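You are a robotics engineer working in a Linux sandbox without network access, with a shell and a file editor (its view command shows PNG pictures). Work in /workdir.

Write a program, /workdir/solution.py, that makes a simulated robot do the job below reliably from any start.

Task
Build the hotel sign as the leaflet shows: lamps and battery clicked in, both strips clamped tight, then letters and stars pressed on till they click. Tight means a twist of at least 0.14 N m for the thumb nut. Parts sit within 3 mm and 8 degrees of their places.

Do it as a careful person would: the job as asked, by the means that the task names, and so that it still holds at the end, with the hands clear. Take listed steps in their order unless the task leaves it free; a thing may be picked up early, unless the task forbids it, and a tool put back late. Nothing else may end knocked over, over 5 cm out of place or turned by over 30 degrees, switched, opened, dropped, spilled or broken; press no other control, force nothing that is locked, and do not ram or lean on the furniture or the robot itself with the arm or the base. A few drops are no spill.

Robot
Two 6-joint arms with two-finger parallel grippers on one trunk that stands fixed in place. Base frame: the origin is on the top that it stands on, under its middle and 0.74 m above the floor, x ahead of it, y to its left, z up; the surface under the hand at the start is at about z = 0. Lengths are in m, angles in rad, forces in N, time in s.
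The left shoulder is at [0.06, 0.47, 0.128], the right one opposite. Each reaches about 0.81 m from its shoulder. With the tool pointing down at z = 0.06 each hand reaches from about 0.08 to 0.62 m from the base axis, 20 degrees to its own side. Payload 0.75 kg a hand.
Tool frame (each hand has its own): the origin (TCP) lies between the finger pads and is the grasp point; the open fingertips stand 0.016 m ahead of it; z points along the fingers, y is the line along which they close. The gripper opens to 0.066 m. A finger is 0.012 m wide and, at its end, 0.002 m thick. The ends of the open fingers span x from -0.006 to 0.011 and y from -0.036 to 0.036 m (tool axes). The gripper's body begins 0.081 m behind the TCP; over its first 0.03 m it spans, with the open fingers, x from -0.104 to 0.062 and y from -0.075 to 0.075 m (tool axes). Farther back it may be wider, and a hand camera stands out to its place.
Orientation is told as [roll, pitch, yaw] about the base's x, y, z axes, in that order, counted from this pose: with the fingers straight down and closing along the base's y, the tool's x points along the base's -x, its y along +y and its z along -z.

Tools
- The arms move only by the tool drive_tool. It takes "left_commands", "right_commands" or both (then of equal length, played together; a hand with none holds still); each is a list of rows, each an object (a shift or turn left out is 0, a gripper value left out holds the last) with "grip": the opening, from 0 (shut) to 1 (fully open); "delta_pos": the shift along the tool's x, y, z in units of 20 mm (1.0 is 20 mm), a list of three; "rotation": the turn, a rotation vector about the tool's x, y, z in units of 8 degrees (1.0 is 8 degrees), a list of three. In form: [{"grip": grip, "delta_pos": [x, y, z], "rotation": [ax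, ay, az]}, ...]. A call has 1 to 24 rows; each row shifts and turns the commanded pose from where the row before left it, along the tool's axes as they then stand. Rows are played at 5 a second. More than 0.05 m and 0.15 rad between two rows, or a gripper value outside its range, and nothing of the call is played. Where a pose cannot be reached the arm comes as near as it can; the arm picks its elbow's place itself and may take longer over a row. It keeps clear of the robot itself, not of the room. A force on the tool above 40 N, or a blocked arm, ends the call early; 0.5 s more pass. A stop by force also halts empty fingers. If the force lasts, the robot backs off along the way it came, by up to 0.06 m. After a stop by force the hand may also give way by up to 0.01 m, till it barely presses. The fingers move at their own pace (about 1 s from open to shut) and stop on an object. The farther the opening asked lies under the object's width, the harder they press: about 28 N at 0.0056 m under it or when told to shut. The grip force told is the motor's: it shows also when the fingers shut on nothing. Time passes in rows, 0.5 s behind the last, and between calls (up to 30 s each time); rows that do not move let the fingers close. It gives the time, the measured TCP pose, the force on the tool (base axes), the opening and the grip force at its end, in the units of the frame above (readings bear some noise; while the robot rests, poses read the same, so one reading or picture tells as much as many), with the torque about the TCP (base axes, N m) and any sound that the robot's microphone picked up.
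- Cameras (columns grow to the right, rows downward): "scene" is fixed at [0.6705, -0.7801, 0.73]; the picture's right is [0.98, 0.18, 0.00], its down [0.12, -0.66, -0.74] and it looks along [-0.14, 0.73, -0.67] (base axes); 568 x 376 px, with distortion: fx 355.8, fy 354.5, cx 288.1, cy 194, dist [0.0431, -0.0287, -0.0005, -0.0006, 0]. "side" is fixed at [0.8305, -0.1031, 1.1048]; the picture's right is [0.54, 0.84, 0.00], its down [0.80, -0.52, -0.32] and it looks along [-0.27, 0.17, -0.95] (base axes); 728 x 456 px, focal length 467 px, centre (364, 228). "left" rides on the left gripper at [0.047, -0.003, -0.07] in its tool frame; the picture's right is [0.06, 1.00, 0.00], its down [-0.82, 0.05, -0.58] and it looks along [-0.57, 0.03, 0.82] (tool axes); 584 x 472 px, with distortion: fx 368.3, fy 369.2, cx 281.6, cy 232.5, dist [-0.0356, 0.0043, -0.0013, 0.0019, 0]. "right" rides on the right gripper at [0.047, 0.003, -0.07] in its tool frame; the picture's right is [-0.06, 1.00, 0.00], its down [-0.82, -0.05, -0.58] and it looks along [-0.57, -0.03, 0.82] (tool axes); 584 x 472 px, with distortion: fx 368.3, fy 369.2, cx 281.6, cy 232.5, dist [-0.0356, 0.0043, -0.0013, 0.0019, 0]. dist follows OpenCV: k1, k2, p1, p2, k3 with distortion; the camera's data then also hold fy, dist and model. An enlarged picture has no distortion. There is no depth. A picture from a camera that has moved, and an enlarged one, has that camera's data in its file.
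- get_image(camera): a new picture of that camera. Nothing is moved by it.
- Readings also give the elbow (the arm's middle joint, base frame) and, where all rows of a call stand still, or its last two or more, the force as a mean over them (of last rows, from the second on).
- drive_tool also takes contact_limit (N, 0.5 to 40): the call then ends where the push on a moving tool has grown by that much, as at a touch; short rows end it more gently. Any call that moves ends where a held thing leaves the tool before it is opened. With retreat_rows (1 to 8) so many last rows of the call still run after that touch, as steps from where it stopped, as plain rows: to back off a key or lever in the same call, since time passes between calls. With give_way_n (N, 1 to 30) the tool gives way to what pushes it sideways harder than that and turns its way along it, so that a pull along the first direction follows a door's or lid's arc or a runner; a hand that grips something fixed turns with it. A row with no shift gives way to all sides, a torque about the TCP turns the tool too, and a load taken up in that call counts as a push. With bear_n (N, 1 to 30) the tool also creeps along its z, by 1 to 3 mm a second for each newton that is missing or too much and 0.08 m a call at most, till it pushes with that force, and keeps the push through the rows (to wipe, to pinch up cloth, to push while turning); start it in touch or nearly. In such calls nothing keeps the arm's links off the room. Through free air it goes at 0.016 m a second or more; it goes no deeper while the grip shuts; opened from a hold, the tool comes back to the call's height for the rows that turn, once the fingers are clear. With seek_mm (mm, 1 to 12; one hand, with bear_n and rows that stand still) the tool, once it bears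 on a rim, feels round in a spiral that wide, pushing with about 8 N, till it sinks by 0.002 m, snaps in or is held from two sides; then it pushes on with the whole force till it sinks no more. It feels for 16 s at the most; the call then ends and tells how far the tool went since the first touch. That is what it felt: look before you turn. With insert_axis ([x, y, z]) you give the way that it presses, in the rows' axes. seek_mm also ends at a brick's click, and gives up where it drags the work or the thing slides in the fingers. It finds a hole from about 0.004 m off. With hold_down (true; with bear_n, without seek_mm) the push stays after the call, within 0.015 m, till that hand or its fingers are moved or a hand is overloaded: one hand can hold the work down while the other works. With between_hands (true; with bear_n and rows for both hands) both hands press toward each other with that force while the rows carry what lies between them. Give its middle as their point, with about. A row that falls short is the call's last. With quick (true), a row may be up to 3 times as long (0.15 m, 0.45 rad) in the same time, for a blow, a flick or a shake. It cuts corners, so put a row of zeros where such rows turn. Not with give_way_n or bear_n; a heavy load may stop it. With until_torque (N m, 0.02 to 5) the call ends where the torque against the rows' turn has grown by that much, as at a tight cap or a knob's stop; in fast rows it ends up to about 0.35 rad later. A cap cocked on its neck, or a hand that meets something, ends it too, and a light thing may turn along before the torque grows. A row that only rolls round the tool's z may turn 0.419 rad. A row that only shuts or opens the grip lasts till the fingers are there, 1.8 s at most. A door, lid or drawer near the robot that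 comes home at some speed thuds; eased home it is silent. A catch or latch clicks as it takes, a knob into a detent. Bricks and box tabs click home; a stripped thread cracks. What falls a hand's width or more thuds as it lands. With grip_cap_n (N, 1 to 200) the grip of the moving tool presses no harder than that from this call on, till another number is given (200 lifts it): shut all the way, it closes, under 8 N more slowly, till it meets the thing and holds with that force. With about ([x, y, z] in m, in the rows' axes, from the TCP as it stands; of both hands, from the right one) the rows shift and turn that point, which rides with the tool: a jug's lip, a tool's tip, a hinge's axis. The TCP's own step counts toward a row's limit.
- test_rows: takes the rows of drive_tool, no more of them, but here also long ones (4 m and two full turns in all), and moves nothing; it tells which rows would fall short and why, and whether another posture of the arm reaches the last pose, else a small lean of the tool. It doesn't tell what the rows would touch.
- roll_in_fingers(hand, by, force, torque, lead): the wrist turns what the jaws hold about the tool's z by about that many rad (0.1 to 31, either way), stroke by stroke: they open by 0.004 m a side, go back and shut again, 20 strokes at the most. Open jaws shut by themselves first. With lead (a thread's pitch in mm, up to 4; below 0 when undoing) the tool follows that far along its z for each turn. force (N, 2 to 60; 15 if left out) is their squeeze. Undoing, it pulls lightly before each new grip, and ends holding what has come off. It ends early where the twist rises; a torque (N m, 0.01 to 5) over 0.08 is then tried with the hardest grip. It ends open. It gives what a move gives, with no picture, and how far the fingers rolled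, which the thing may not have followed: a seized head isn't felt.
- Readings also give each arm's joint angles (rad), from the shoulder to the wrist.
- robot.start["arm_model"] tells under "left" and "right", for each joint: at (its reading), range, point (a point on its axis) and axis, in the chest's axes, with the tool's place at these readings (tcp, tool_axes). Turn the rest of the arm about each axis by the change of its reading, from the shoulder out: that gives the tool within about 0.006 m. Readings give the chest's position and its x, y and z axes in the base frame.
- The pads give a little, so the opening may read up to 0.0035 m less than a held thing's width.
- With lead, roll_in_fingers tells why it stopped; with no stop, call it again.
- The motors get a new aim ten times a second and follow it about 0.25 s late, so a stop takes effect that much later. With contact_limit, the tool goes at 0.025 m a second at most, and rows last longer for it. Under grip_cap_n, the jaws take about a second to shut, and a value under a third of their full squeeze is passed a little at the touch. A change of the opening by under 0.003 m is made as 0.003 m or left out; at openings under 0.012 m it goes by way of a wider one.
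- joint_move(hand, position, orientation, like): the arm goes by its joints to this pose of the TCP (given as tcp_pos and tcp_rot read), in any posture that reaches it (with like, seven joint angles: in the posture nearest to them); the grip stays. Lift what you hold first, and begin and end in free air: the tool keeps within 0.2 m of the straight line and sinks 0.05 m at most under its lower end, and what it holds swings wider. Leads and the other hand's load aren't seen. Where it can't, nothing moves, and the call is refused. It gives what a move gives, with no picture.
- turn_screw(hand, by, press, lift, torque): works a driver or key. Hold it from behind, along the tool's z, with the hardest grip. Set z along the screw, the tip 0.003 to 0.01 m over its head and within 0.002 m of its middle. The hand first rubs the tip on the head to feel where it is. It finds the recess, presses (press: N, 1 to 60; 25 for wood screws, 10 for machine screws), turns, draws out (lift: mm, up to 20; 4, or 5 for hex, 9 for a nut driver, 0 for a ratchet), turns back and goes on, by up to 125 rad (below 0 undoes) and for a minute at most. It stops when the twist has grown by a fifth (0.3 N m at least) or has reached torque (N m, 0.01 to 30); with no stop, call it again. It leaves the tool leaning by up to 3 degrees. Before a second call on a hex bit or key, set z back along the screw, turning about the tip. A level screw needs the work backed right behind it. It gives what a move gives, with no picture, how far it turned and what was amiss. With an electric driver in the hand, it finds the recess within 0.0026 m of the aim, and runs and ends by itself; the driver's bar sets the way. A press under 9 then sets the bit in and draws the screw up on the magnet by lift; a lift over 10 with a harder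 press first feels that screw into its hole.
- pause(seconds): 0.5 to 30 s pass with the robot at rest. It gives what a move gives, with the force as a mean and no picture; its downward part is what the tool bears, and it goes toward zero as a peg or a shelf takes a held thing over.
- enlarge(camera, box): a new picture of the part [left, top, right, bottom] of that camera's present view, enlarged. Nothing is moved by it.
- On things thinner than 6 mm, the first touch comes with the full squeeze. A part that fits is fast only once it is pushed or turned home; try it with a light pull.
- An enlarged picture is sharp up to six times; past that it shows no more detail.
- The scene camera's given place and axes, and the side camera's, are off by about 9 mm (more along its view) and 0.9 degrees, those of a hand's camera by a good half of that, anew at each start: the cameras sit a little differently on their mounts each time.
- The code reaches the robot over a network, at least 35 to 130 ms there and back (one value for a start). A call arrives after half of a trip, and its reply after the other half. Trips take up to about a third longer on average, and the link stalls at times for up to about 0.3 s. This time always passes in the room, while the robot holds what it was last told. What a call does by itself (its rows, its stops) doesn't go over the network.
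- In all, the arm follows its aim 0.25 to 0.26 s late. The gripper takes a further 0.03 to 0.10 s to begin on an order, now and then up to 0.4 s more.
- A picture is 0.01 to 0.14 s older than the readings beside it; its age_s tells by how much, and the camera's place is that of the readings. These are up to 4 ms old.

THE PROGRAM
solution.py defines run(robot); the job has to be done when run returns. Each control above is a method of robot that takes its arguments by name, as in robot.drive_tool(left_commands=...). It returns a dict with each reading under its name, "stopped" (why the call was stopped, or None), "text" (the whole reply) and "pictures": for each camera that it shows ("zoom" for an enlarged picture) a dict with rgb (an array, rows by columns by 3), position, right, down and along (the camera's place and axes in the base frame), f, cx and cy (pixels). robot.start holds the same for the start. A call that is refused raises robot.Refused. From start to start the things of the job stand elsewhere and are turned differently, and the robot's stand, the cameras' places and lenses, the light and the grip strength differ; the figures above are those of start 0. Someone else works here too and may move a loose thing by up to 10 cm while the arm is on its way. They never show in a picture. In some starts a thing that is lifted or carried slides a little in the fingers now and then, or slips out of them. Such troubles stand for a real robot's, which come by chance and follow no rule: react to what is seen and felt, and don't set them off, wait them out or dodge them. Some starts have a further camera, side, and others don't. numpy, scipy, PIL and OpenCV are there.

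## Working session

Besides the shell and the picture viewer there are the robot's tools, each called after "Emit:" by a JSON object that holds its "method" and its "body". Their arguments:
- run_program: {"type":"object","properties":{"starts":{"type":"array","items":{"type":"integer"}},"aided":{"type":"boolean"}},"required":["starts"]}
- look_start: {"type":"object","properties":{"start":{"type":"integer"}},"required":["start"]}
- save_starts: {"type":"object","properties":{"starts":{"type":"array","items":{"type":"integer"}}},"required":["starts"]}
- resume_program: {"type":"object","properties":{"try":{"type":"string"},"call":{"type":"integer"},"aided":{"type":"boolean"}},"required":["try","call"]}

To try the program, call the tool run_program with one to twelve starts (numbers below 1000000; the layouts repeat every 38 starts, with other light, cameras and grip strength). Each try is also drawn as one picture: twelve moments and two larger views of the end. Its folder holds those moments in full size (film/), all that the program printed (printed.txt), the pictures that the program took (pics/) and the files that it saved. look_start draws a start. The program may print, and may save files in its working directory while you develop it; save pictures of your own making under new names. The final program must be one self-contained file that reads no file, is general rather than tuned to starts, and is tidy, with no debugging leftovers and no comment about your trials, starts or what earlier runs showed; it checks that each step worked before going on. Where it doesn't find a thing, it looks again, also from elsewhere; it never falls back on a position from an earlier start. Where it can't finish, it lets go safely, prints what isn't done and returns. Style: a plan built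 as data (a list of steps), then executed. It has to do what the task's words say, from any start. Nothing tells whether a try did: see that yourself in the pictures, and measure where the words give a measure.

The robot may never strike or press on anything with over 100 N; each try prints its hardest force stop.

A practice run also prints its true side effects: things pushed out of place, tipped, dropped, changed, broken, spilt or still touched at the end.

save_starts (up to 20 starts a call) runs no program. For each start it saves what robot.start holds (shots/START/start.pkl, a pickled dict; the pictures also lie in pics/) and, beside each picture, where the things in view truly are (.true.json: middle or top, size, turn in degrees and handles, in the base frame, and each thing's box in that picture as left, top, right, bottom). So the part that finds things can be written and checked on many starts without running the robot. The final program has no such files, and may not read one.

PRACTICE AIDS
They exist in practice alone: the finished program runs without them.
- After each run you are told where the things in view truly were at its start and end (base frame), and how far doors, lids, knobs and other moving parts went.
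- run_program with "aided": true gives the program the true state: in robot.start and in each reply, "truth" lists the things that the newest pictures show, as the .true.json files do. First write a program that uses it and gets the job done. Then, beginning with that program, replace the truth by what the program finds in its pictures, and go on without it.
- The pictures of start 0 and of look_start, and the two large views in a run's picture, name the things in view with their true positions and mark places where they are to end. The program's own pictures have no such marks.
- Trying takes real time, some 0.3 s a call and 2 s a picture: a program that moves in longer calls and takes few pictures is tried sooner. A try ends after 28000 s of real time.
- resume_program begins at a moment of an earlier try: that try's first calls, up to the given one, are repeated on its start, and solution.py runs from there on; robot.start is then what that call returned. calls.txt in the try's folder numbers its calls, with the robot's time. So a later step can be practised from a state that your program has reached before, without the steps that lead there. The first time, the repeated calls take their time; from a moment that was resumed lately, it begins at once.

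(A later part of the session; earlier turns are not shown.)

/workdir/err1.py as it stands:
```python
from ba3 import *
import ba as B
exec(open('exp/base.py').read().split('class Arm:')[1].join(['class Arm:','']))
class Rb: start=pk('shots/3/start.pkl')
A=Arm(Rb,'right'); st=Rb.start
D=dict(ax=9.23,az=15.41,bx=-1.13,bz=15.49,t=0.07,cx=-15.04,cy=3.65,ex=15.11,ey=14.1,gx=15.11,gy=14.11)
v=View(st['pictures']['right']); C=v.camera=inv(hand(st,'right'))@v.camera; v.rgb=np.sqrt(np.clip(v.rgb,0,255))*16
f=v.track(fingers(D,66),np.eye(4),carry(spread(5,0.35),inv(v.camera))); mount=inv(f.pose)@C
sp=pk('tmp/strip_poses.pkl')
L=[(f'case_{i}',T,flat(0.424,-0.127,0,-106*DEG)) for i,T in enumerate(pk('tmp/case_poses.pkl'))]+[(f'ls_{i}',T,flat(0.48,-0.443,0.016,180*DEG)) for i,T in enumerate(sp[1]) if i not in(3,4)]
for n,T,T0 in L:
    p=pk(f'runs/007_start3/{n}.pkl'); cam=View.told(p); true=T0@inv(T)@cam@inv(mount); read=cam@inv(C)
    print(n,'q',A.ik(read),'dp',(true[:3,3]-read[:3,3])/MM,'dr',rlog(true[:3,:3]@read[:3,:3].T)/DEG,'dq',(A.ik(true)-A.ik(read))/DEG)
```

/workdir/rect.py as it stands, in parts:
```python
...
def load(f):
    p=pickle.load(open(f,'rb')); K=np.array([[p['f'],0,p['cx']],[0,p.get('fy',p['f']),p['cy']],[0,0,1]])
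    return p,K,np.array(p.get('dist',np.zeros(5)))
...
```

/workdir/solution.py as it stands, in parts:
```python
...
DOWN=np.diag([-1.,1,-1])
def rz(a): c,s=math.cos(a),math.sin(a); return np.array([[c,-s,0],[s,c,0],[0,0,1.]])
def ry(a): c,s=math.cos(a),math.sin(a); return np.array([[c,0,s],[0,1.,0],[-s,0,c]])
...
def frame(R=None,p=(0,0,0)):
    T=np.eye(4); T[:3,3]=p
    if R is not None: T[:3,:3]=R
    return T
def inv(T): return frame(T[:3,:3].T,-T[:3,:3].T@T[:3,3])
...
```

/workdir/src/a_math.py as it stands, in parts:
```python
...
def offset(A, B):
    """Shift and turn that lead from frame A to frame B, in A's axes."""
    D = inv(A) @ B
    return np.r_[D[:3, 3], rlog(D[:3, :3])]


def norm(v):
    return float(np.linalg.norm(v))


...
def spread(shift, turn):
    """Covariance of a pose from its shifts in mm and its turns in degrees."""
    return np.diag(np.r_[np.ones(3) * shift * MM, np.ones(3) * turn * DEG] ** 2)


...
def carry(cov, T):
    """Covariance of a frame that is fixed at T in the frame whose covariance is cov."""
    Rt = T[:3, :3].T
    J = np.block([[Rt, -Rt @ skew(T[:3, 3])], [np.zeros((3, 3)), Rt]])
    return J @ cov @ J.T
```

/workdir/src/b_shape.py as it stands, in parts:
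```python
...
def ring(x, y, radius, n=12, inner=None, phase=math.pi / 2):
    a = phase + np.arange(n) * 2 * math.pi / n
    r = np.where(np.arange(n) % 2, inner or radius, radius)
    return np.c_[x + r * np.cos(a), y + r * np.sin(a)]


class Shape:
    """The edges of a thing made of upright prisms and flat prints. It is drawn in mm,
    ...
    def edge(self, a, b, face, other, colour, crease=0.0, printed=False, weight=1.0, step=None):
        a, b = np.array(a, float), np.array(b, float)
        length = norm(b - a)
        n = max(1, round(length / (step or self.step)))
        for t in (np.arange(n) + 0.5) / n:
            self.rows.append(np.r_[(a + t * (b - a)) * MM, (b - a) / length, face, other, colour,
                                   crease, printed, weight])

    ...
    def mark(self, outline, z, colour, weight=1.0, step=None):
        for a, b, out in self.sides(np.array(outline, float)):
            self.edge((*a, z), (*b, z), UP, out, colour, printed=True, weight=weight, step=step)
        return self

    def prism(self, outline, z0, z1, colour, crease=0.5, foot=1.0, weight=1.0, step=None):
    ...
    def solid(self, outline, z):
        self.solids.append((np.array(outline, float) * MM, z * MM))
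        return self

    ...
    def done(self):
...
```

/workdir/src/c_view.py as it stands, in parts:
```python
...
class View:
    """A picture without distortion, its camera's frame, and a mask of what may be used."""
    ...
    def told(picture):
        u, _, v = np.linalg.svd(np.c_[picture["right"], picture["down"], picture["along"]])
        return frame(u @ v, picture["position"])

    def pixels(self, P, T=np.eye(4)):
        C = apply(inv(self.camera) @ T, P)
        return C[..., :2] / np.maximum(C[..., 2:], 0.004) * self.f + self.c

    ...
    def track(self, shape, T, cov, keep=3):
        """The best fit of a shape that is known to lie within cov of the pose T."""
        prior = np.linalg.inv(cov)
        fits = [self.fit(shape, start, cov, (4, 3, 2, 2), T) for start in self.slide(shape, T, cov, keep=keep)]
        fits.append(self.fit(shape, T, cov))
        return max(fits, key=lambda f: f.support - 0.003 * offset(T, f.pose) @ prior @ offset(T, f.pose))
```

```bash
cd /workdir; sed -i 's/^import ba as B/Rot=Rotation/' err1.py; python3 err1.py
```

```text
case_0 q [ 0.48  0.4   1.09  0.01  1.66 -1.09] dp [-0.38  3.25 -0.51] dr [-3.11 -2.33 -1.18] dq [ 2.26 -0.15  0.36 -3.84 -0.7   3.15]
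case_1 q [0.73 0.59 0.72 0.14 1.41 2.83] dp [-0.75  4.07 -2.48] dr [-2.   -2.49 -1.83] dq [ 2.   -0.13  0.61 -4.5  -1.24  2.83]
case_2 q [0.71 0.36 1.65 0.01 1.15 0.7 ] dp [ 1.94  3.44 -0.16] dr [-1.83 -2.49  0.63] dq [ 1.78  0.26 -0.3  -3.31 -0.58  2.57]
case_3 q [0.71 0.56 1.32 0.01 1.25 2.28] dp [ 0.56  2.93 -1.17] dr [-2.27 -2.93  0.19] dq [ 1.86  0.1   0.15 -3.89 -0.84  2.88]
case_4 q [0.57 0.3  1.74 0.26 0.73 2.58] dp [-3.39  4.71 -2.51] dr [-2.27 -2.01  0.64] dq [ 2.33 -0.08  0.44 -4.94 -1.4   4.02]
case_5 q [0.72 0.59 1.27 0.15 0.95 2.75] dp [-2.42  4.77 -2.25] dr [-2.09 -2.57  0.06] dq [ 1.97  0.07  0.26 -4.54 -1.12  3.3 ]
case_6 q [0.82 0.92 0.7  0.09 1.17 2.89] dp [-1.82  5.34 -2.19] dr [-1.98 -2.8  -0.73] dq [ 1.78  0.39 -0.31 -4.41 -0.65  2.9 ]
case_7 q [ 0.98  0.89  0.85 -0.14  1.32  1.01] dp [1.4  6.58 0.68] dr [-1.01 -3.3  -0.15] dq [ 1.48  0.82 -1.18 -3.56 -0.21  2.33]
case_8 q [ 0.77  0.78  1.05  0.09  1.18 -0.47] dp [ 0.18  5.59 -1.93] dr [-1.95 -2.4  -0.01] dq [ 1.63  0.72 -0.95 -3.54 -0.21  2.56]
case_9 q [ 0.53  0.56  1.36  0.01  1.24 -2.09] dp [-0.94  3.31 -0.66] dr [-2.87 -2.35  0.27] dq [ 2.08 -0.1   0.35 -3.88 -0.7   3.16]
ls_0 q [ 0.08 -0.01  1.68  0.02  1.47  0.08] dp [ 1.27 -1.97 -0.75] dr [-3.65 -1.21 -0.06] dq [ 2.14 -0.32  0.51 -3.79 -0.97  2.61]
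ls_1 q [ 0.09  0.26  1.31 -0.17  1.19 -2.66] dp [-0.03  4.96  2.41] dr [-3.79 -1.33 -0.28] dq [ 2.67 -0.39  0.77 -5.21 -0.59  3.4 ]
ls_2 q [-0.05  0.49  1.47  0.02  1.18 -1.63] dp [ 0.03  1.12 -0.99] dr [-3.27 -0.38  0.96] dq [ 1.69 -0.22  0.57 -3.55 -0.81  2.08]
ls_5 q [ 0.21  0.08  2.06 -0.41  0.73 -2.13] dp [2.18 5.69 2.47] dr [-2.69 -1.6   1.73] dq [ 2.61 -0.06  0.42 -5.05 -0.16  4.02]
ls_6 q [ 0.16  0.31  1.75 -0.36  0.76 -2.23] dp [1.78 6.38 2.15] dr [-2.91 -1.42  1.5 ] dq [ 2.24 -0.04  0.46 -4.99 -0.34  3.57]
ls_7 q [ 0.14  0.57  1.36 -0.31  0.87 -2.32] dp [1.19 6.82 2.34] dr [-3.08 -1.42  1.1 ] dq [ 1.99 -0.19  0.66 -4.72 -0.63  3.11]
ls_8 q [0.06 0.63 1.25 0.02 1.26 0.05] dp [ 0.97  1.27 -1.33] dr [-3.61 -1.2   0.68] dq [ 1.73 -0.32  0.83 -3.9  -1.41  2.29]
```

```bash
cd /workdir; cat > src/d_models.py <<'E'

# ---------------------------------------------------------------- the kit (mm; z = 0 is a thing's underside)

FLOOR, RIM, STRIP, BAR = 6.2, 22, 5, 8
ROW, END = 35, 131
LAMP_PLACES = ((-76, -ROW), (0, -ROW), (76, -ROW), (-30, ROW))
BATTERY_PLACE = (62, ROW)
LETTER_X = dict(zip("HOTEL", (-92, -46, 0, 46, 92)))
STAR_X = (-60, 0, 60)
OUTLINES = {
    "H": [(-17, -20), (-7, -20), (-7, -4.5), (7, -4.5), (7, -20), (17, -20),
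          (17, 20), (7, 20), (7, 4.5), (-7, 4.5), (-7, 20), (-17, 20)],
    "O": box(-17, 17, -20, 20, 6),
    "T": [(-5, -20), (5, -20), (5, 10), (17, 10), (17, 20), (-17, 20), (-17, 10), (-5, 10)],
    "E": [(-17, -20), (17, -20), (17, -11), (-7, -11), (-7, -4.5), (12, -4.5),
          (12, 4.5), (-7, 4.5), (-7, 11), (17, 11), (17, 20), (-17, 20)],
    "L": [(-17, -20), (17, -20), (17, -10), (-7, -10), (-7, 20), (-17, 20)],
}
O_HOLE = box(-7, 7, -11, 11)[::-1]


def case_shape():
    s = Shape(3).prism(box(-142, 142, -61, 61), 6, RIM, DARK, crease=0.2, foot=0.5, weight=0.4)
    for side in (-1, 1):
        channel = box(-121, 121, ROW * side - 22, ROW * side + 22)
        s.prism(channel[::-1], FLOOR, RIM, DARK, crease=0.3, foot=0).mark(channel, FLOOR, LIGHT)
        for y in (ROW * side - 6, ROW * side + 6):
            s.mark(box(-118, 118, y - 1.5, y + 1.5), FLOOR, ORANGE)
    for (x, y), half in [(p, 12) for p in LAMP_PLACES] + [(BATTERY_PLACE, 19)]:
        for k in (-half, half):
            s.prism(ring(x + k, y, 2.5, 10), FLOOR, FLOOR + 5.4, DARK, crease=0, step=1)
    for x in (-END, END):
        s.prism(ring(x, 0, 2.9, 10), RIM, 46.5, LIGHT, step=1.5)
        for y in (-ROW, ROW):
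            s.prism(ring(x, y, 2.5, 10), RIM, 35, ANY, weight=0.5, step=1.5)
    return s


def letter_shape(letter):
    s = Shape(1.2).prism(OUTLINES[letter], 0, 14, RED)
    return s.prism(O_HOLE, 0, 14, RED) if letter == "O" else s


def lamp_shape():
    s = Shape(1.2).prism(box(-21, 21, -9, 9, 3), 0, 12, WHITE)
    for x in (-13, 0, 13):
        s.mark(ring(x, 0, 4, 16), 12.3, YELLOW)
    return s


def battery_shape():
    s = Shape(1.2).prism(box(-28, 28, -14, 14, 3), 0, 15, (-0.55, 0, 0.85))
    for k in (-1, 1):
        s.edge((8.2 * k, -14, 15), (8.2 * k, 14, 15), UP, (-k, 0, 0), BLUE, printed=True)
    return s


def bar_shape():
    s = Shape(1.5).prism(box(-10, 10, -58, 58), 0, BAR, WHITE)
    for y in (-ROW, 0, ROW):
        s.mark(ring(0, y, 3.5, 16), BAR, DARK)
    return s


def strip_shape(colour, hole):
    s = Shape(2).prism(box(-141, 141, -25, 25), 0, STRIP, colour)
    for x in (-END, END):
        s.mark(ring(x, 0, 3.4, 16), STRIP, hole)
    return s


def letter_strip_shape():
    s = strip_shape(WHITE, DARK).mark(O_HOLE + (LETTER_X["O"], 0), STRIP, PINK, step=1.5)
    for letter, x in LETTER_X.items():
        outline = box(-17, 17, -20, 20) if letter == "O" else np.array(OUTLINES[letter])
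        s.mark(outline + (x, 0), STRIP, PINK, step=1.5)
    return s


def star_strip_shape():
    s = strip_shape(BLUE, ANY)
    for x in STAR_X:
        s.mark(ring(x, 0, 19.8, 10, 9.8), STRIP, (0.8, 0.5, -0.3), step=1.2)
    return s


def finger_shape(opening):
    """The edges of the two fingers in the tool's frame; the opening is in mm."""
    s = Shape(1).solid(box(0, 1, 0, 1), -1000)
    for k in (-1, 1):
        front, back, heel, ridge = ((x, k * (opening / 2 + y), z) for x, y, z in FINGER)
        s.edge(front, back, -UP, (0, -k, 0), DARK, printed=True, step=0.7)
        s.edge(back, heel, -UP, (0, -k, 0), DARK, printed=True)
        s.edge(front, ridge, -UP, (1, 0, 0), DARK, printed=True)
    return s.done()


FINGER = ((9.2, 0, 15.5), (-1.1, 0, 15.5), (-15, 3.65, -25), (15.1, 14.1, -15))
TIP = np.array([4.0, 0, 15.5]) * MM
SHAPES = {
    "case": case_shape().done(),
    "lamp": lamp_shape().done(),
    "battery": battery_shape().done(),
    "letter strip": letter_strip_shape().done(),
    "star strip": star_strip_shape().done(),
    "bar": bar_shape().done(),
    "nut": Shape(1).prism(ring(0, 0, 10.9, 24), 0, 14, DARK).mark(ring(0, 0, 3.5, 16), 14, ANY).done(),
    "star": Shape(1.2).prism(ring(0, 0, 20, 10, 10), 0, 13, ANY, crease=1).done(),
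    **{letter: letter_shape(letter).done() for letter in OUTLINES},
}

E
cat > exp/hand.py <<'E'
import time, pickle
_LOG=open('log.txt','w',buffering=1)
np.set_printoptions(precision=1,suppress=True,linewidth=200)
def log(*a): print(*a,file=_LOG)
def tool(p,yaw=0,tilt=0): return frame(rz(np.radians(yaw))@DOWN@ry(np.radians(tilt)),p)
def six(d): return np.r_[d[:3]/MM,d[3:]/DEG]
class Hand:
    def __init__(s,robot,name):
        s.robot,s.name=robot,name; st=robot.start
        m=st['arm_model'][name]; P=np.array(m['point']); chest=np.array([0,0,st['chest position'][2]])
        s.shoulder=P[1]+chest
        s.l1,s.l2,s.l3=norm(P[3]-P[1]),norm(P[5]-P[3]),norm(m['tcp']-P[5])
        T=frame(np.array(m['tool_axes']).T,m['tcp']+chest); q=s.ik(T)
        s.used=[0,1,3,4,5,6]
        s.sign=np.sign((s.jacobian(q)[3:].T@T[:3,:3].T*np.array(m['axis'])[s.used]).sum(1))
        s.zero=q-s.sign*np.array(m['at'])[s.used]
        s.read(st); s.aim=s.q.copy(); s.error=np.zeros(6)
        s.nominal=inv(s.tcp)@View.told(st['pictures'][name])
        v=View(st['pictures'][name],s.nominal); v.rgb=16*np.sqrt(np.maximum(v.rgb,0))
        f=v.track(finger_shape(s.width/MM),np.eye(4),carry(spread(6,0.35),inv(s.nominal)))
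        s.mount=inv(f.pose)@s.nominal; log(name,'mount',f.support,s.zero*1000,s.sign)
    def read(s,r):
        s.r=r; n=s.name
        s.tcp=frame(Rotation.from_euler('xyz',r[n+'_tcp_rot']).as_matrix()@DOWN,r[n+'_tcp_pos'])
        s.q=s.zero+s.sign*np.array(r[n+'_joint angles'])[s.used]; s.width=r[n+'_width']
    def ik(s,T):
        w=T[:3,3]-s.l3*T[:3,2]-s.shoulder; az=math.atan2(w[1],w[0]); r=math.hypot(w[0],w[1]); d=math.hypot(r,w[2])
        el=math.acos(np.clip((d*d-s.l1**2-s.l2**2)/(2*s.l1*s.l2),-1,1))
        sh=math.atan2(r,w[2])-math.atan2(s.l2*math.sin(el),s.l1+s.l2*math.cos(el))
        M=(rz(az)@ry(sh+el)).T@T[:3,:3]
        return np.array([az,sh,el,math.atan2(M[1,2],M[0,2]),math.acos(np.clip(M[2,2],-1,1)),math.atan2(M[2,1],-M[2,0])])
    def fk(s,q):
        A=rz(q[0]); R=A@ry(q[1]+q[2])@rz(q[3])@ry(q[4])@rz(q[5])
        return frame(R,s.shoulder+A@(s.l1*ry(q[1])[:,2]+s.l2*ry(q[1]+q[2])[:,2])+s.l3*R[:,2])
    def jacobian(s,q):
        T=s.fk(q); return np.array([offset(T,s.fk(q+1e-5*e))/1e-5 for e in np.eye(6)]).T
    @property
    def pose(s): return s.fk(s.q+s.error)
    def note(s,tag,r,q0):
        n=s.name
        log(n[0],tag,'t',r['time'],'p',s.pose[:3,3]*1000,'moved',(s.q-q0)*1000,'lag',(s.aim-s.q)*1000,'F',r[n+'_force'],'w',r[n+'_width'],r[n+'_gripper_force'],r['stopped'] or '',[ (k,v) for k,v in r.items() if not k.startswith(('left','right','chest','time','text','stopped','pictures','truth'))] or '')
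    def sync(s,q=None,tag='sync'):
        q=s.q if q is None else q; T=s.fk(q); q0=s.q
        r=s.robot.joint_move(hand=s.name,position=list(T[:3,3]),orientation=list(Rotation.from_matrix(T[:3,:3]@DOWN).as_euler('xyz')))
        s.aim=q.copy(); s.read(r); s.note(tag,r,q0); return r
    def play(s,qs,grip=None,tag='',**k):
        rows=[];A=s.fk(s.aim); q0=s.q
        for q in qs:
            B=s.fk(q); d=offset(A,B); row={'delta_pos':list(d[:3]/0.02),'rotation':list(d[3:]/(8*DEG))}
            if grip is not None: row['grip']=grip/0.066
            rows.append(row);A=B
        for i in range(0,len(rows),24): r=s.robot.drive_tool(**{s.name+'_commands':rows[i:i+24]},**k)
        s.aim=np.array(qs[-1]); s.read(r); s.note(tag,r,q0); return r
    def move(s,q,grip=None,tag='',step=0.04,still=0,**k):
        f=3 if k.get('quick') else 1
        for n in range(1,100):
            Q=[s.aim+(q-s.aim)*i/n for i in range(n+1)]; P=[s.fk(x) for x in Q]
            if all(norm(offset(a,b)[:3])<step*f and norm(offset(a,b)[3:])<0.145*f for a,b in zip(P,P[1:])): break
        return s.play(Q[1:]+[q]*still,grip,tag,**k)
    def go(s,T,*a,**k): return s.move(s.ik(T)-s.error,*a,**k)
    def look(s,save=None):
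        p=s.robot.get_image(camera=s.name)['pictures'][s.name]
        now=View.told(p)@inv(s.nominal); s.q=s.q+s.ik(now)-s.ik(s.tcp); s.tcp=now
        v=View(p,s.pose@s.mount)
        for k in(-1,1):
            F=np.array(FINGER); F=np.vstack([F[3]+(F[3]-F[0])*0.6,F[0],F[1],F[2]+(F[2]-F[1])*0.5])+[0,s.width/MM/2,0]
            uv=v.pixels(F*[MM,k*MM,MM],s.pose); side=v.c[0]+k*2000
            cv2.fillPoly(v.free,[np.round(np.vstack([uv,[side,2000],[side,uv[0,1]]])).astype(np.int32)],0)
        v.free=cv2.erode(v.free,np.ones((5,5)))
        if save: pickle.dump(dict(p,q=s.q,width=s.width,mount=s.mount,hand=s.name,camera=v.camera,free=v.free),open(save+'.pkl','wb'))
        return v
E
cat > exp/e2.py <<'E'
def run(robot):
    R=Hand(robot,'right'); rng=np.random.default_rng(0); data=[]
    R.sync(); R.move(R.aim,tag='zero')
    for T in (tool((0.42,-0.10,0.08),10,0),tool((0.42,0.02,0.08),-130,20)):
        t0=R.r['time']; R.sync(R.ik(T),'jm'); R.move(R.aim,tag='zero'); q0=R.aim.copy()
        for i in range(30):
            q=R.q.copy(); a=R.aim.copy()
            d=rng.normal(size=6)*np.array([6,16,14,10,10,12])*1e-3
            R.move(q0+d,tag='rnd',still=i%2)
            data.append((q,a,R.q.copy(),R.aim.copy(),R.r['right_force'],R.r['right_moment']))
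        for w in (0.05,0.035,0.02,0.066):
            R.move(R.aim,grip=w,tag='grip'); R.look(f'fing_{len(data)}_{int(w*1000)}')
    pickle.dump(data,open('lag.pkl','wb'))
E
cat src/[a-d]_*.py exp/hand.py exp/e2.py > solution.py
```

```text
(no output)
```

Emit:
{"method": "run_program", "body": {"starts": [3,7,12,20]}}

```text
start 3: the program ran to its end; ended at 74 s after 82 calls; force stops 0; side effects: none; picture: runs/008_start3/film.png
truly, at the start (base frame, m): light box case middle [0.424, -0.127, 0.024], turned -106.0 degrees; letter strip middle [0.48, -0.443, 0.022], turned 180.0 degrees; star strip middle [0.48, -0.525, 0.022], turned 180.0 degrees; clamp bar middle [0.41, -0.379, 0.02], turned 90.0 degrees; clamp bar middle [0.41, -0.327, 0.02], turned 90.0 degrees; lamp module middle [0.448, 0.153, 0.013], turned -6.0 degrees; lamp module middle [0.324, 0.314, 0.01], turned -88.0 degrees; lamp module middle [0.429, 0.33, 0.01], turned -172.0 degrees; lamp module middle [0.352, 0.264, 0.013], turned -165.0 degrees; battery pack middle [0.535, -0.355, 0.014], turned 90.0 degrees; thumb nut middle [0.582, -0.386, 0.013], turned 121.0 degrees; thumb nut middle [0.6, -0.328, 0.013], turned 90.0 degrees; h-shaped letter middle [0.517, 0.195, 0.013], turned 90.0 degrees; o-shaped letter middle [0.588, 0.136, 0.013], turned -97.0 degrees; t-shaped letter middle [0.586, 0.302, 0.013], turned 69.0 degrees; e-shaped letter middle [0.348, 0.139, 0.013], turned 125.0 degrees
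truly, at the end (base frame, m): light box case middle [0.424, -0.127, 0.024], turned -106.0 degrees; letter strip middle [0.48, -0.443, 0.022], turned 180.0 degrees; star strip middle [0.48, -0.525, 0.022], turned 180.0 degrees; clamp bar middle [0.41, -0.379, 0.02], turned 90.0 degrees; clamp bar middle [0.41, -0.327, 0.02], turned 90.0 degrees; lamp module middle [0.448, 0.153, 0.013], turned -6.0 degrees; lamp module middle [0.324, 0.314, 0.01], turned -88.0 degrees; lamp module middle [0.429, 0.33, 0.01], turned -172.0 degrees; lamp module middle [0.352, 0.264, 0.013], turned -165.0 degrees; battery pack middle [0.535, -0.355, 0.014], turned 90.0 degrees; thumb nut middle [0.582, -0.386, 0.013], turned 121.0 degrees; thumb nut middle [0.6, -0.328, 0.013], turned 90.0 degrees; h-shaped letter middle [0.517, 0.195, 0.013], turned 90.0 degrees; o-shaped letter middle [0.588, 0.136, 0.013], turned -97.0 degrees; t-shaped letter middle [0.586, 0.302, 0.013], turned 69.0 degrees; e-shaped letter middle [0.348, 0.139, 0.013], turned 125.0 degrees

start 7: the program ran to its end; ended at 73 s after 82 calls; force stops 0; side effects: none; picture: runs/008_start7/film.png
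truly, at the start (base frame, m): light box case middle [0.555, -0.074, 0.024], turned -177.0 degrees; letter strip middle [0.53, -0.343, 0.022], turned 180.0 degrees; star strip middle [0.53, -0.425, 0.022], turned 180.0 degrees; clamp bar middle [0.429, -0.287, 0.019], turned -88.0 degrees; clamp bar middle [0.46, -0.227, 0.02], turned 90.0 degrees; lamp module middle [0.422, 0.251, 0.013], turned 0.0 degrees; lamp module middle [0.371, 0.337, 0.01], turned -69.0 degrees; lamp module middle [0.488, 0.346, 0.013], turned -170.0 degrees; lamp module middle [0.425, 0.311, 0.013], turned 124.0 degrees; battery pack middle [0.561, -0.238, 0.014], turned 176.0 degrees; thumb nut middle [0.62, -0.27, 0.013], turned 84.0 degrees; thumb nut middle [0.666, -0.288, 0.013], turned -105.0 degrees; h-shaped letter middle [0.574, 0.308, 0.013], turned 110.0 degrees; o-shaped letter middle [0.665, 0.204, 0.013], turned 50.0 degrees; t-shaped letter middle [0.618, 0.367, 0.013], turned 178.0 degrees; e-shaped letter middle [0.677, 0.401, 0.013], turned 154.0 degrees
truly, at the end (base frame, m): light box case middle [0.555, -0.074, 0.024], turned -177.0 degrees; letter strip middle [0.53, -0.343, 0.022], turned 180.0 degrees; star strip middle [0.53, -0.425, 0.022], turned 180.0 degrees; clamp bar middle [0.429, -0.287, 0.019], turned -88.0 degrees; clamp bar middle [0.46, -0.227, 0.02], turned 90.0 degrees; lamp module middle [0.422, 0.251, 0.013], turned 0.0 degrees; lamp module middle [0.371, 0.337, 0.01], turned -69.0 degrees; lamp module middle [0.488, 0.346, 0.013], turned -170.0 degrees; lamp module middle [0.425, 0.311, 0.013], turned 124.0 degrees; battery pack middle [0.561, -0.238, 0.014], turned 176.0 degrees; thumb nut middle [0.62, -0.27, 0.013], turned 84.0 degrees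; thumb nut middle [0.666, -0.288, 0.013], turned -105.0 degrees; h-shaped letter middle [0.574, 0.308, 0.013], turned 110.0 degrees; o-shaped letter middle [0.665, 0.204, 0.013], turned 50.0 degrees; t-shaped letter middle [0.618, 0.367, 0.013], turned 178.0 degrees; e-shaped letter middle [0.677, 0.401, 0.013], turned 154.0 degrees

start 12: the program ran to its end; ended at 70 s after 82 calls; force stops 0; side effects: none; picture: runs/008_start12/film.png
truly, at the start (base frame, m): light box case middle [0.588, -0.076, 0.024], turned 98.0 degrees; letter strip middle [0.53, -0.393, 0.022], turned 180.0 degrees; star strip middle [0.53, -0.475, 0.022], turned 180.0 degrees; clamp bar middle [0.46, -0.329, 0.02], turned 90.0 degrees; clamp bar middle [0.46, -0.277, 0.02], turned 90.0 degrees; lamp module middle [0.439, 0.133, 0.013], turned 68.0 degrees; lamp module middle [0.45, 0.328, 0.013], turned 32.0 degrees; lamp module middle [0.343, 0.372, 0.007], turned -60.0 degrees; lamp module middle [0.514, 0.375, 0.011], turned -66.0 degrees; battery pack middle [0.585, -0.305, 0.014], turned 90.0 degrees; thumb nut middle [0.671, -0.318, 0.013], turned -134.0 degrees; thumb nut middle [0.65, -0.278, 0.013], turned 90.0 degrees; h-shaped letter middle [0.572, 0.241, 0.013], turned 89.0 degrees; o-shaped letter middle [0.646, 0.16, 0.013], turned 89.0 degrees; t-shaped letter middle [0.631, 0.321, 0.013], turned 160.0 degrees; e-shaped letter middle [0.583, 0.113, 0.013], turned 152.0 degrees
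truly, at the end (base frame, m): light box case middle [0.588, -0.076, 0.024], turned 98.0 degrees; letter strip middle [0.53, -0.393, 0.022], turned 180.0 degrees; star strip middle [0.53, -0.475, 0.022], turned 180.0 degrees; clamp bar middle [0.46, -0.329, 0.02], turned 90.0 degrees; clamp bar middle [0.46, -0.277, 0.02], turned 90.0 degrees; lamp module middle [0.439, 0.133, 0.013], turned 68.0 degrees; lamp module middle [0.45, 0.328, 0.013], turned 32.0 degrees; lamp module middle [0.343, 0.372, 0.007], turned -60.0 degrees; lamp module middle [0.514, 0.375, 0.011], turned -66.0 degrees; battery pack middle [0.585, -0.305, 0.014], turned 90.0 degrees; thumb nut middle [0.671, -0.318, 0.013], turned -134.0 degrees; thumb nut middle [0.65, -0.278, 0.013], turned 90.0 degrees; h-shaped letter middle [0.572, 0.241, 0.013], turned 89.0 degrees; o-shaped letter middle [0.646, 0.16, 0.013], turned 89.0 degrees; t-shaped letter middle [0.631, 0.321, 0.013], turned 160.0 degrees; e-shaped letter middle [0.583, 0.113, 0.013], turned 152.0 degrees

start 20: the program ran to its end; ended at 74 s after 82 calls; force stops 0; side effects: none; picture: runs/008_start20/film.png
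truly, at the start (base frame, m): light box case middle [0.533, 0.02, 0.024], turned 165.0 degrees; letter strip middle [0.53, -0.343, 0.022], turned 180.0 degrees; star strip middle [0.53, -0.425, 0.022], turned 180.0 degrees; clamp bar middle [0.46, -0.279, 0.02], turned 90.0 degrees; clamp bar middle [0.493, -0.222, 0.019], turned 78.0 degrees; lamp module middle [0.37, 0.274, 0.011], turned -33.0 degrees; lamp module middle [0.454, 0.424, 0.012], turned -109.0 degrees; lamp module middle [0.375, 0.428, 0.009], turned -157.0 degrees; lamp module middle [0.343, 0.333, 0.007], turned -14.0 degrees; battery pack middle [0.585, -0.255, 0.014], turned 90.0 degrees; thumb nut middle [0.637, -0.283, 0.013], turned -155.0 degrees; thumb nut middle [0.642, -0.244, 0.013], turned 86.0 degrees; h-shaped letter middle [0.567, 0.295, 0.013], turned 90.0 degrees; o-shaped letter middle [0.655, 0.221, 0.013], turned 57.0 degrees; t-shaped letter middle [0.642, 0.375, 0.013], turned 90.0 degrees; e-shaped letter middle [0.438, 0.216, 0.013], turned 176.0 degrees
truly, at the end (base frame, m): light box case middle [0.533, 0.02, 0.024], turned 165.0 degrees; letter strip middle [0.53, -0.343, 0.022], turned 180.0 degrees; star strip middle [0.53, -0.425, 0.022], turned 180.0 degrees; clamp bar middle [0.46, -0.279, 0.02], turned 90.0 degrees; clamp bar middle [0.493, -0.222, 0.019], turned 78.0 degrees; lamp module middle [0.37, 0.274, 0.011], turned -33.0 degrees; lamp module middle [0.454, 0.424, 0.012], turned -109.0 degrees; lamp module middle [0.375, 0.428, 0.009], turned -157.0 degrees; lamp module middle [0.343, 0.333, 0.007], turned -14.0 degrees; battery pack middle [0.585, -0.255, 0.014], turned 90.0 degrees; thumb nut middle [0.637, -0.283, 0.013], turned -155.0 degrees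; thumb nut middle [0.642, -0.244, 0.013], turned 86.0 degrees; h-shaped letter middle [0.567, 0.295, 0.013], turned 90.0 degrees; o-shaped letter middle [0.655, 0.221, 0.013], turned 57.0 degrees; t-shaped letter middle [0.642, 0.375, 0.013], turned 90.0 degrees; e-shaped letter middle [0.438, 0.216, 0.013], turned 176.0 degrees
```

```bash
cd /workdir; d=$(ls -d runs/*start3 | tail -1); head -12 $d/log.txt | cut -c1-200; grep -E 'jm|grip' $d/log.txt | cut -c1-200; python3 - <<'E'
import pickle,glob,numpy as np
from PIL import Image, ImageDraw
im=Image.new('RGB',(1800,1000),'white'); d=ImageDraw.Draw(im)
for r,f in enumerate(sorted(glob.glob('/workdir/runs/008_*/lag.pkl'))):
    D=pickle.load(open(f,'rb'))
    for j in range(6):
        ox,oy=150+300*j,125+250*r
        d.line([ox-140,oy,ox+140,oy],'gray'); d.line([ox,oy-120,ox,oy+120],'gray')
        for k in(-20,-10,10,20): d.line([ox-140,oy-k*4,ox+140,oy-k*4],(225,225,225))
        for i,(q,a,q2,a2,F,M) in enumerate(D):
            x=(q2[j]-q[j])*1000; y=(a2[j]-q2[j])*1000; c='red' if i<30 else 'blue'
            d.ellipse([ox+x*3-2,oy-y*4-2,ox+x*3+2,oy-y*4+2],c)
im.save('/workdir/tmp/m.png')
E
```

```text
right mount 0.9295813460946688 [  -0.   195.7 -195.6   -0.7   -0.6    0.9] [1. 1. 1. 1. 1. 1.]
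r sync t 0.9 p [ 331.2 -126.4  215.4] moved [0. 4. 0. 0. 0. 2.] lag [ 0. -4.  0.  0.  0. -2.] F [-0.9, -0.5, 0.8] w 0.066 0.1  
r zero t 1.7 p [ 331.1 -126.6  215.1] moved [0. 0. 1. 0. 0. 0.] lag [ 0. -4. -1.  0.  0. -2.] F [-0.1, 0.0, 0.8] w 0.066 0.1  
r jm t 2.9 p [ 415.5 -102.9   73.9] moved [-101.  340.  -76.    0. -251. -274.] lag [ -1.9  -6.3  -9.9  -1.3 -11.7  -6.3] F [-8.5, -8.1, -1.6] w 0.066 0.0  
r zero t 3.7 p [ 415.9 -102.4   72.9] moved [ 0.  2.  0.  0. -4. -2.] lag [-1.9 -8.3 -9.9 -1.3 -7.7 -4.3] F [-6.2, -6.2, 0.9] w 0.066 0.0  
r rnd t 4.6 p [ 417.1 -101.3   72.9] moved [ 0.  0.  0.  0. -8.  0.] lag [ -1.1 -10.4  -0.9  -0.3  -5.    0. ] F [2.9, 2.0, 2.2] w 0.066 0.1  
r rnd t 5.6 p [ 418.6 -100.    68.3] moved [  4.  14.  -9. -12.  -2.  -1.] lag [  1.9  -7.1 -10.8  -2.   -3.9  -2.8] F [-2.8, -3.9, 1.7] w 0.066 0.0  
r rnd t 6.4 p [ 424.8 -104.1   69.4] moved [-14.   0.  -4.   0.  -2.  -7.] lag [ -5.8 -25.8 -14.4   3.3  -1.1  -0.1] F [-3.0, -3.8, -2.6] w 0.066 0.2  
r rnd t 7.4 p [419.3 -98.1  69.4] moved [ 8.  0.  0. 20. -2. 10.] lag [ 2.6 -5.6  1.3  4.3 -0.3 -2.1] F [2.2, 2.0, 3.1] w 0.066 0.1  
r rnd t 8.2 p [419.6 -99.1  68.8] moved [  4.   0.   2. -15.   0.   0.] lag [  1.5 -20.7  -9.3  -3.6   1.7  -3.7] F [-1.9, -2.7, -1.4] w 0.066 0.1  
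r rnd t 9.2 p [ 419.4 -101.    67.7] moved [-5.  0.  4.  7.  2. -2.] lag [ -4.9 -25.6  -5.1   4.1   6.5  -0.1] F [6.2, 6.1, 0.4] w 0.066 0.1  
r rnd t 10.1 p [ 417.4 -100.9   66.2] moved [ 0.  0.  5.  8.  0. 11.] lag [ -2.8 -24.3   3.1   5.6  -8.3   2.9] F [5.0, 5.3, 2.2] w 0.066 0.2  
r jm t 2.9 p [ 415.5 -102.9   73.9] moved [-101.  340.  -76.    0. -251. -274.] lag [ -1.9  -6.3  -9.9  -1.3 -11.7  -6.3] F [-8.5, -8.1, -1.6] w 0.066 0.0  
r grip t 32.6 p [420.4 -92.6  72.9] moved [ 0.  0. -2.  1. -3.  0.] lag [ -2.2 -24.7  -5.5   0.9  -5.   -0.2] F [-0.6, 1.4, -0.3] w 0.05 0.1  
r grip t 33.8 p [420.5 -92.7  72.9] moved [ 0.3  1.6 -2.1 -0.2  0.4 -0.8] lag [ -2.2 -24.7  -5.5   1.9  -5.   -0.2] F [-2.7, -2.2, -0.7] w 0.035 0.1  
r grip t 34.9 p [421.7 -92.2  72.9] moved [-2.   0.7 -0.6  4.3 -7.  -3.9] lag [ -0.2 -24.7  -5.5  -1.1   1.    2.8] F [4.1, 4.6, 1.7] w 0.02 0.0  
r grip t 36.5 p [421.7 -92.2  72.9] moved [-0.3  0.5 -0.5  1.9 -1.2 -0.7] lag [ -0.2 -24.7  -5.5  -1.1   1.    2.8] F [-0.6, -1.8, -0.8] w 0.0657 0.1  
r jm t 40.2 p [419.6  16.6  71.6] moved [  138.7    91.4  -122.7   -36.   -288.9 -3676.9] lag [  3.3  -5.5 -14.9  -1.7   4.5  -2.6] F [-2.2, -3.7, 1.2] w 0.0657 0.0  
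r grip t 70.0 p [413.   21.2  64.3] moved [ 0.  0.  7. -5. -1.  9.] lag [ -1.8 -25.3  -6.    2.5  -0.1  -4.7] F [1.5, 3.4, 0.9] w 0.0497 0.0  
r grip t 71.1 p [412.4  21.   63.6] moved [ 2.9 -1.3  5.6 -2.9 -2.5  5.1] lag [ -1.8 -25.3  -8.    0.5  -0.1  -4.7] F [1.6, 3.3, 0.9] w 0.0347 0.2  
r grip t 72.3 p [412.6  20.8  63.5] moved [ 1.7 -1.5  3.6 -1.8 -2.7  3.6] lag [ -0.8 -25.3  -8.   -1.5  -0.1  -4.7] F [2.4, 3.4, 0.6] w 0.0197 0.0  
r grip t 73.8 p [412.9  20.6  64.7] moved [ 2.6 -0.4 -2.4 -5.3  5.2  4.2] lag [ -0.8 -25.3  -4.    0.5  -5.1  -4.7] F [-5.2, -7.1, -1.7] w 0.0658 0.2  
```

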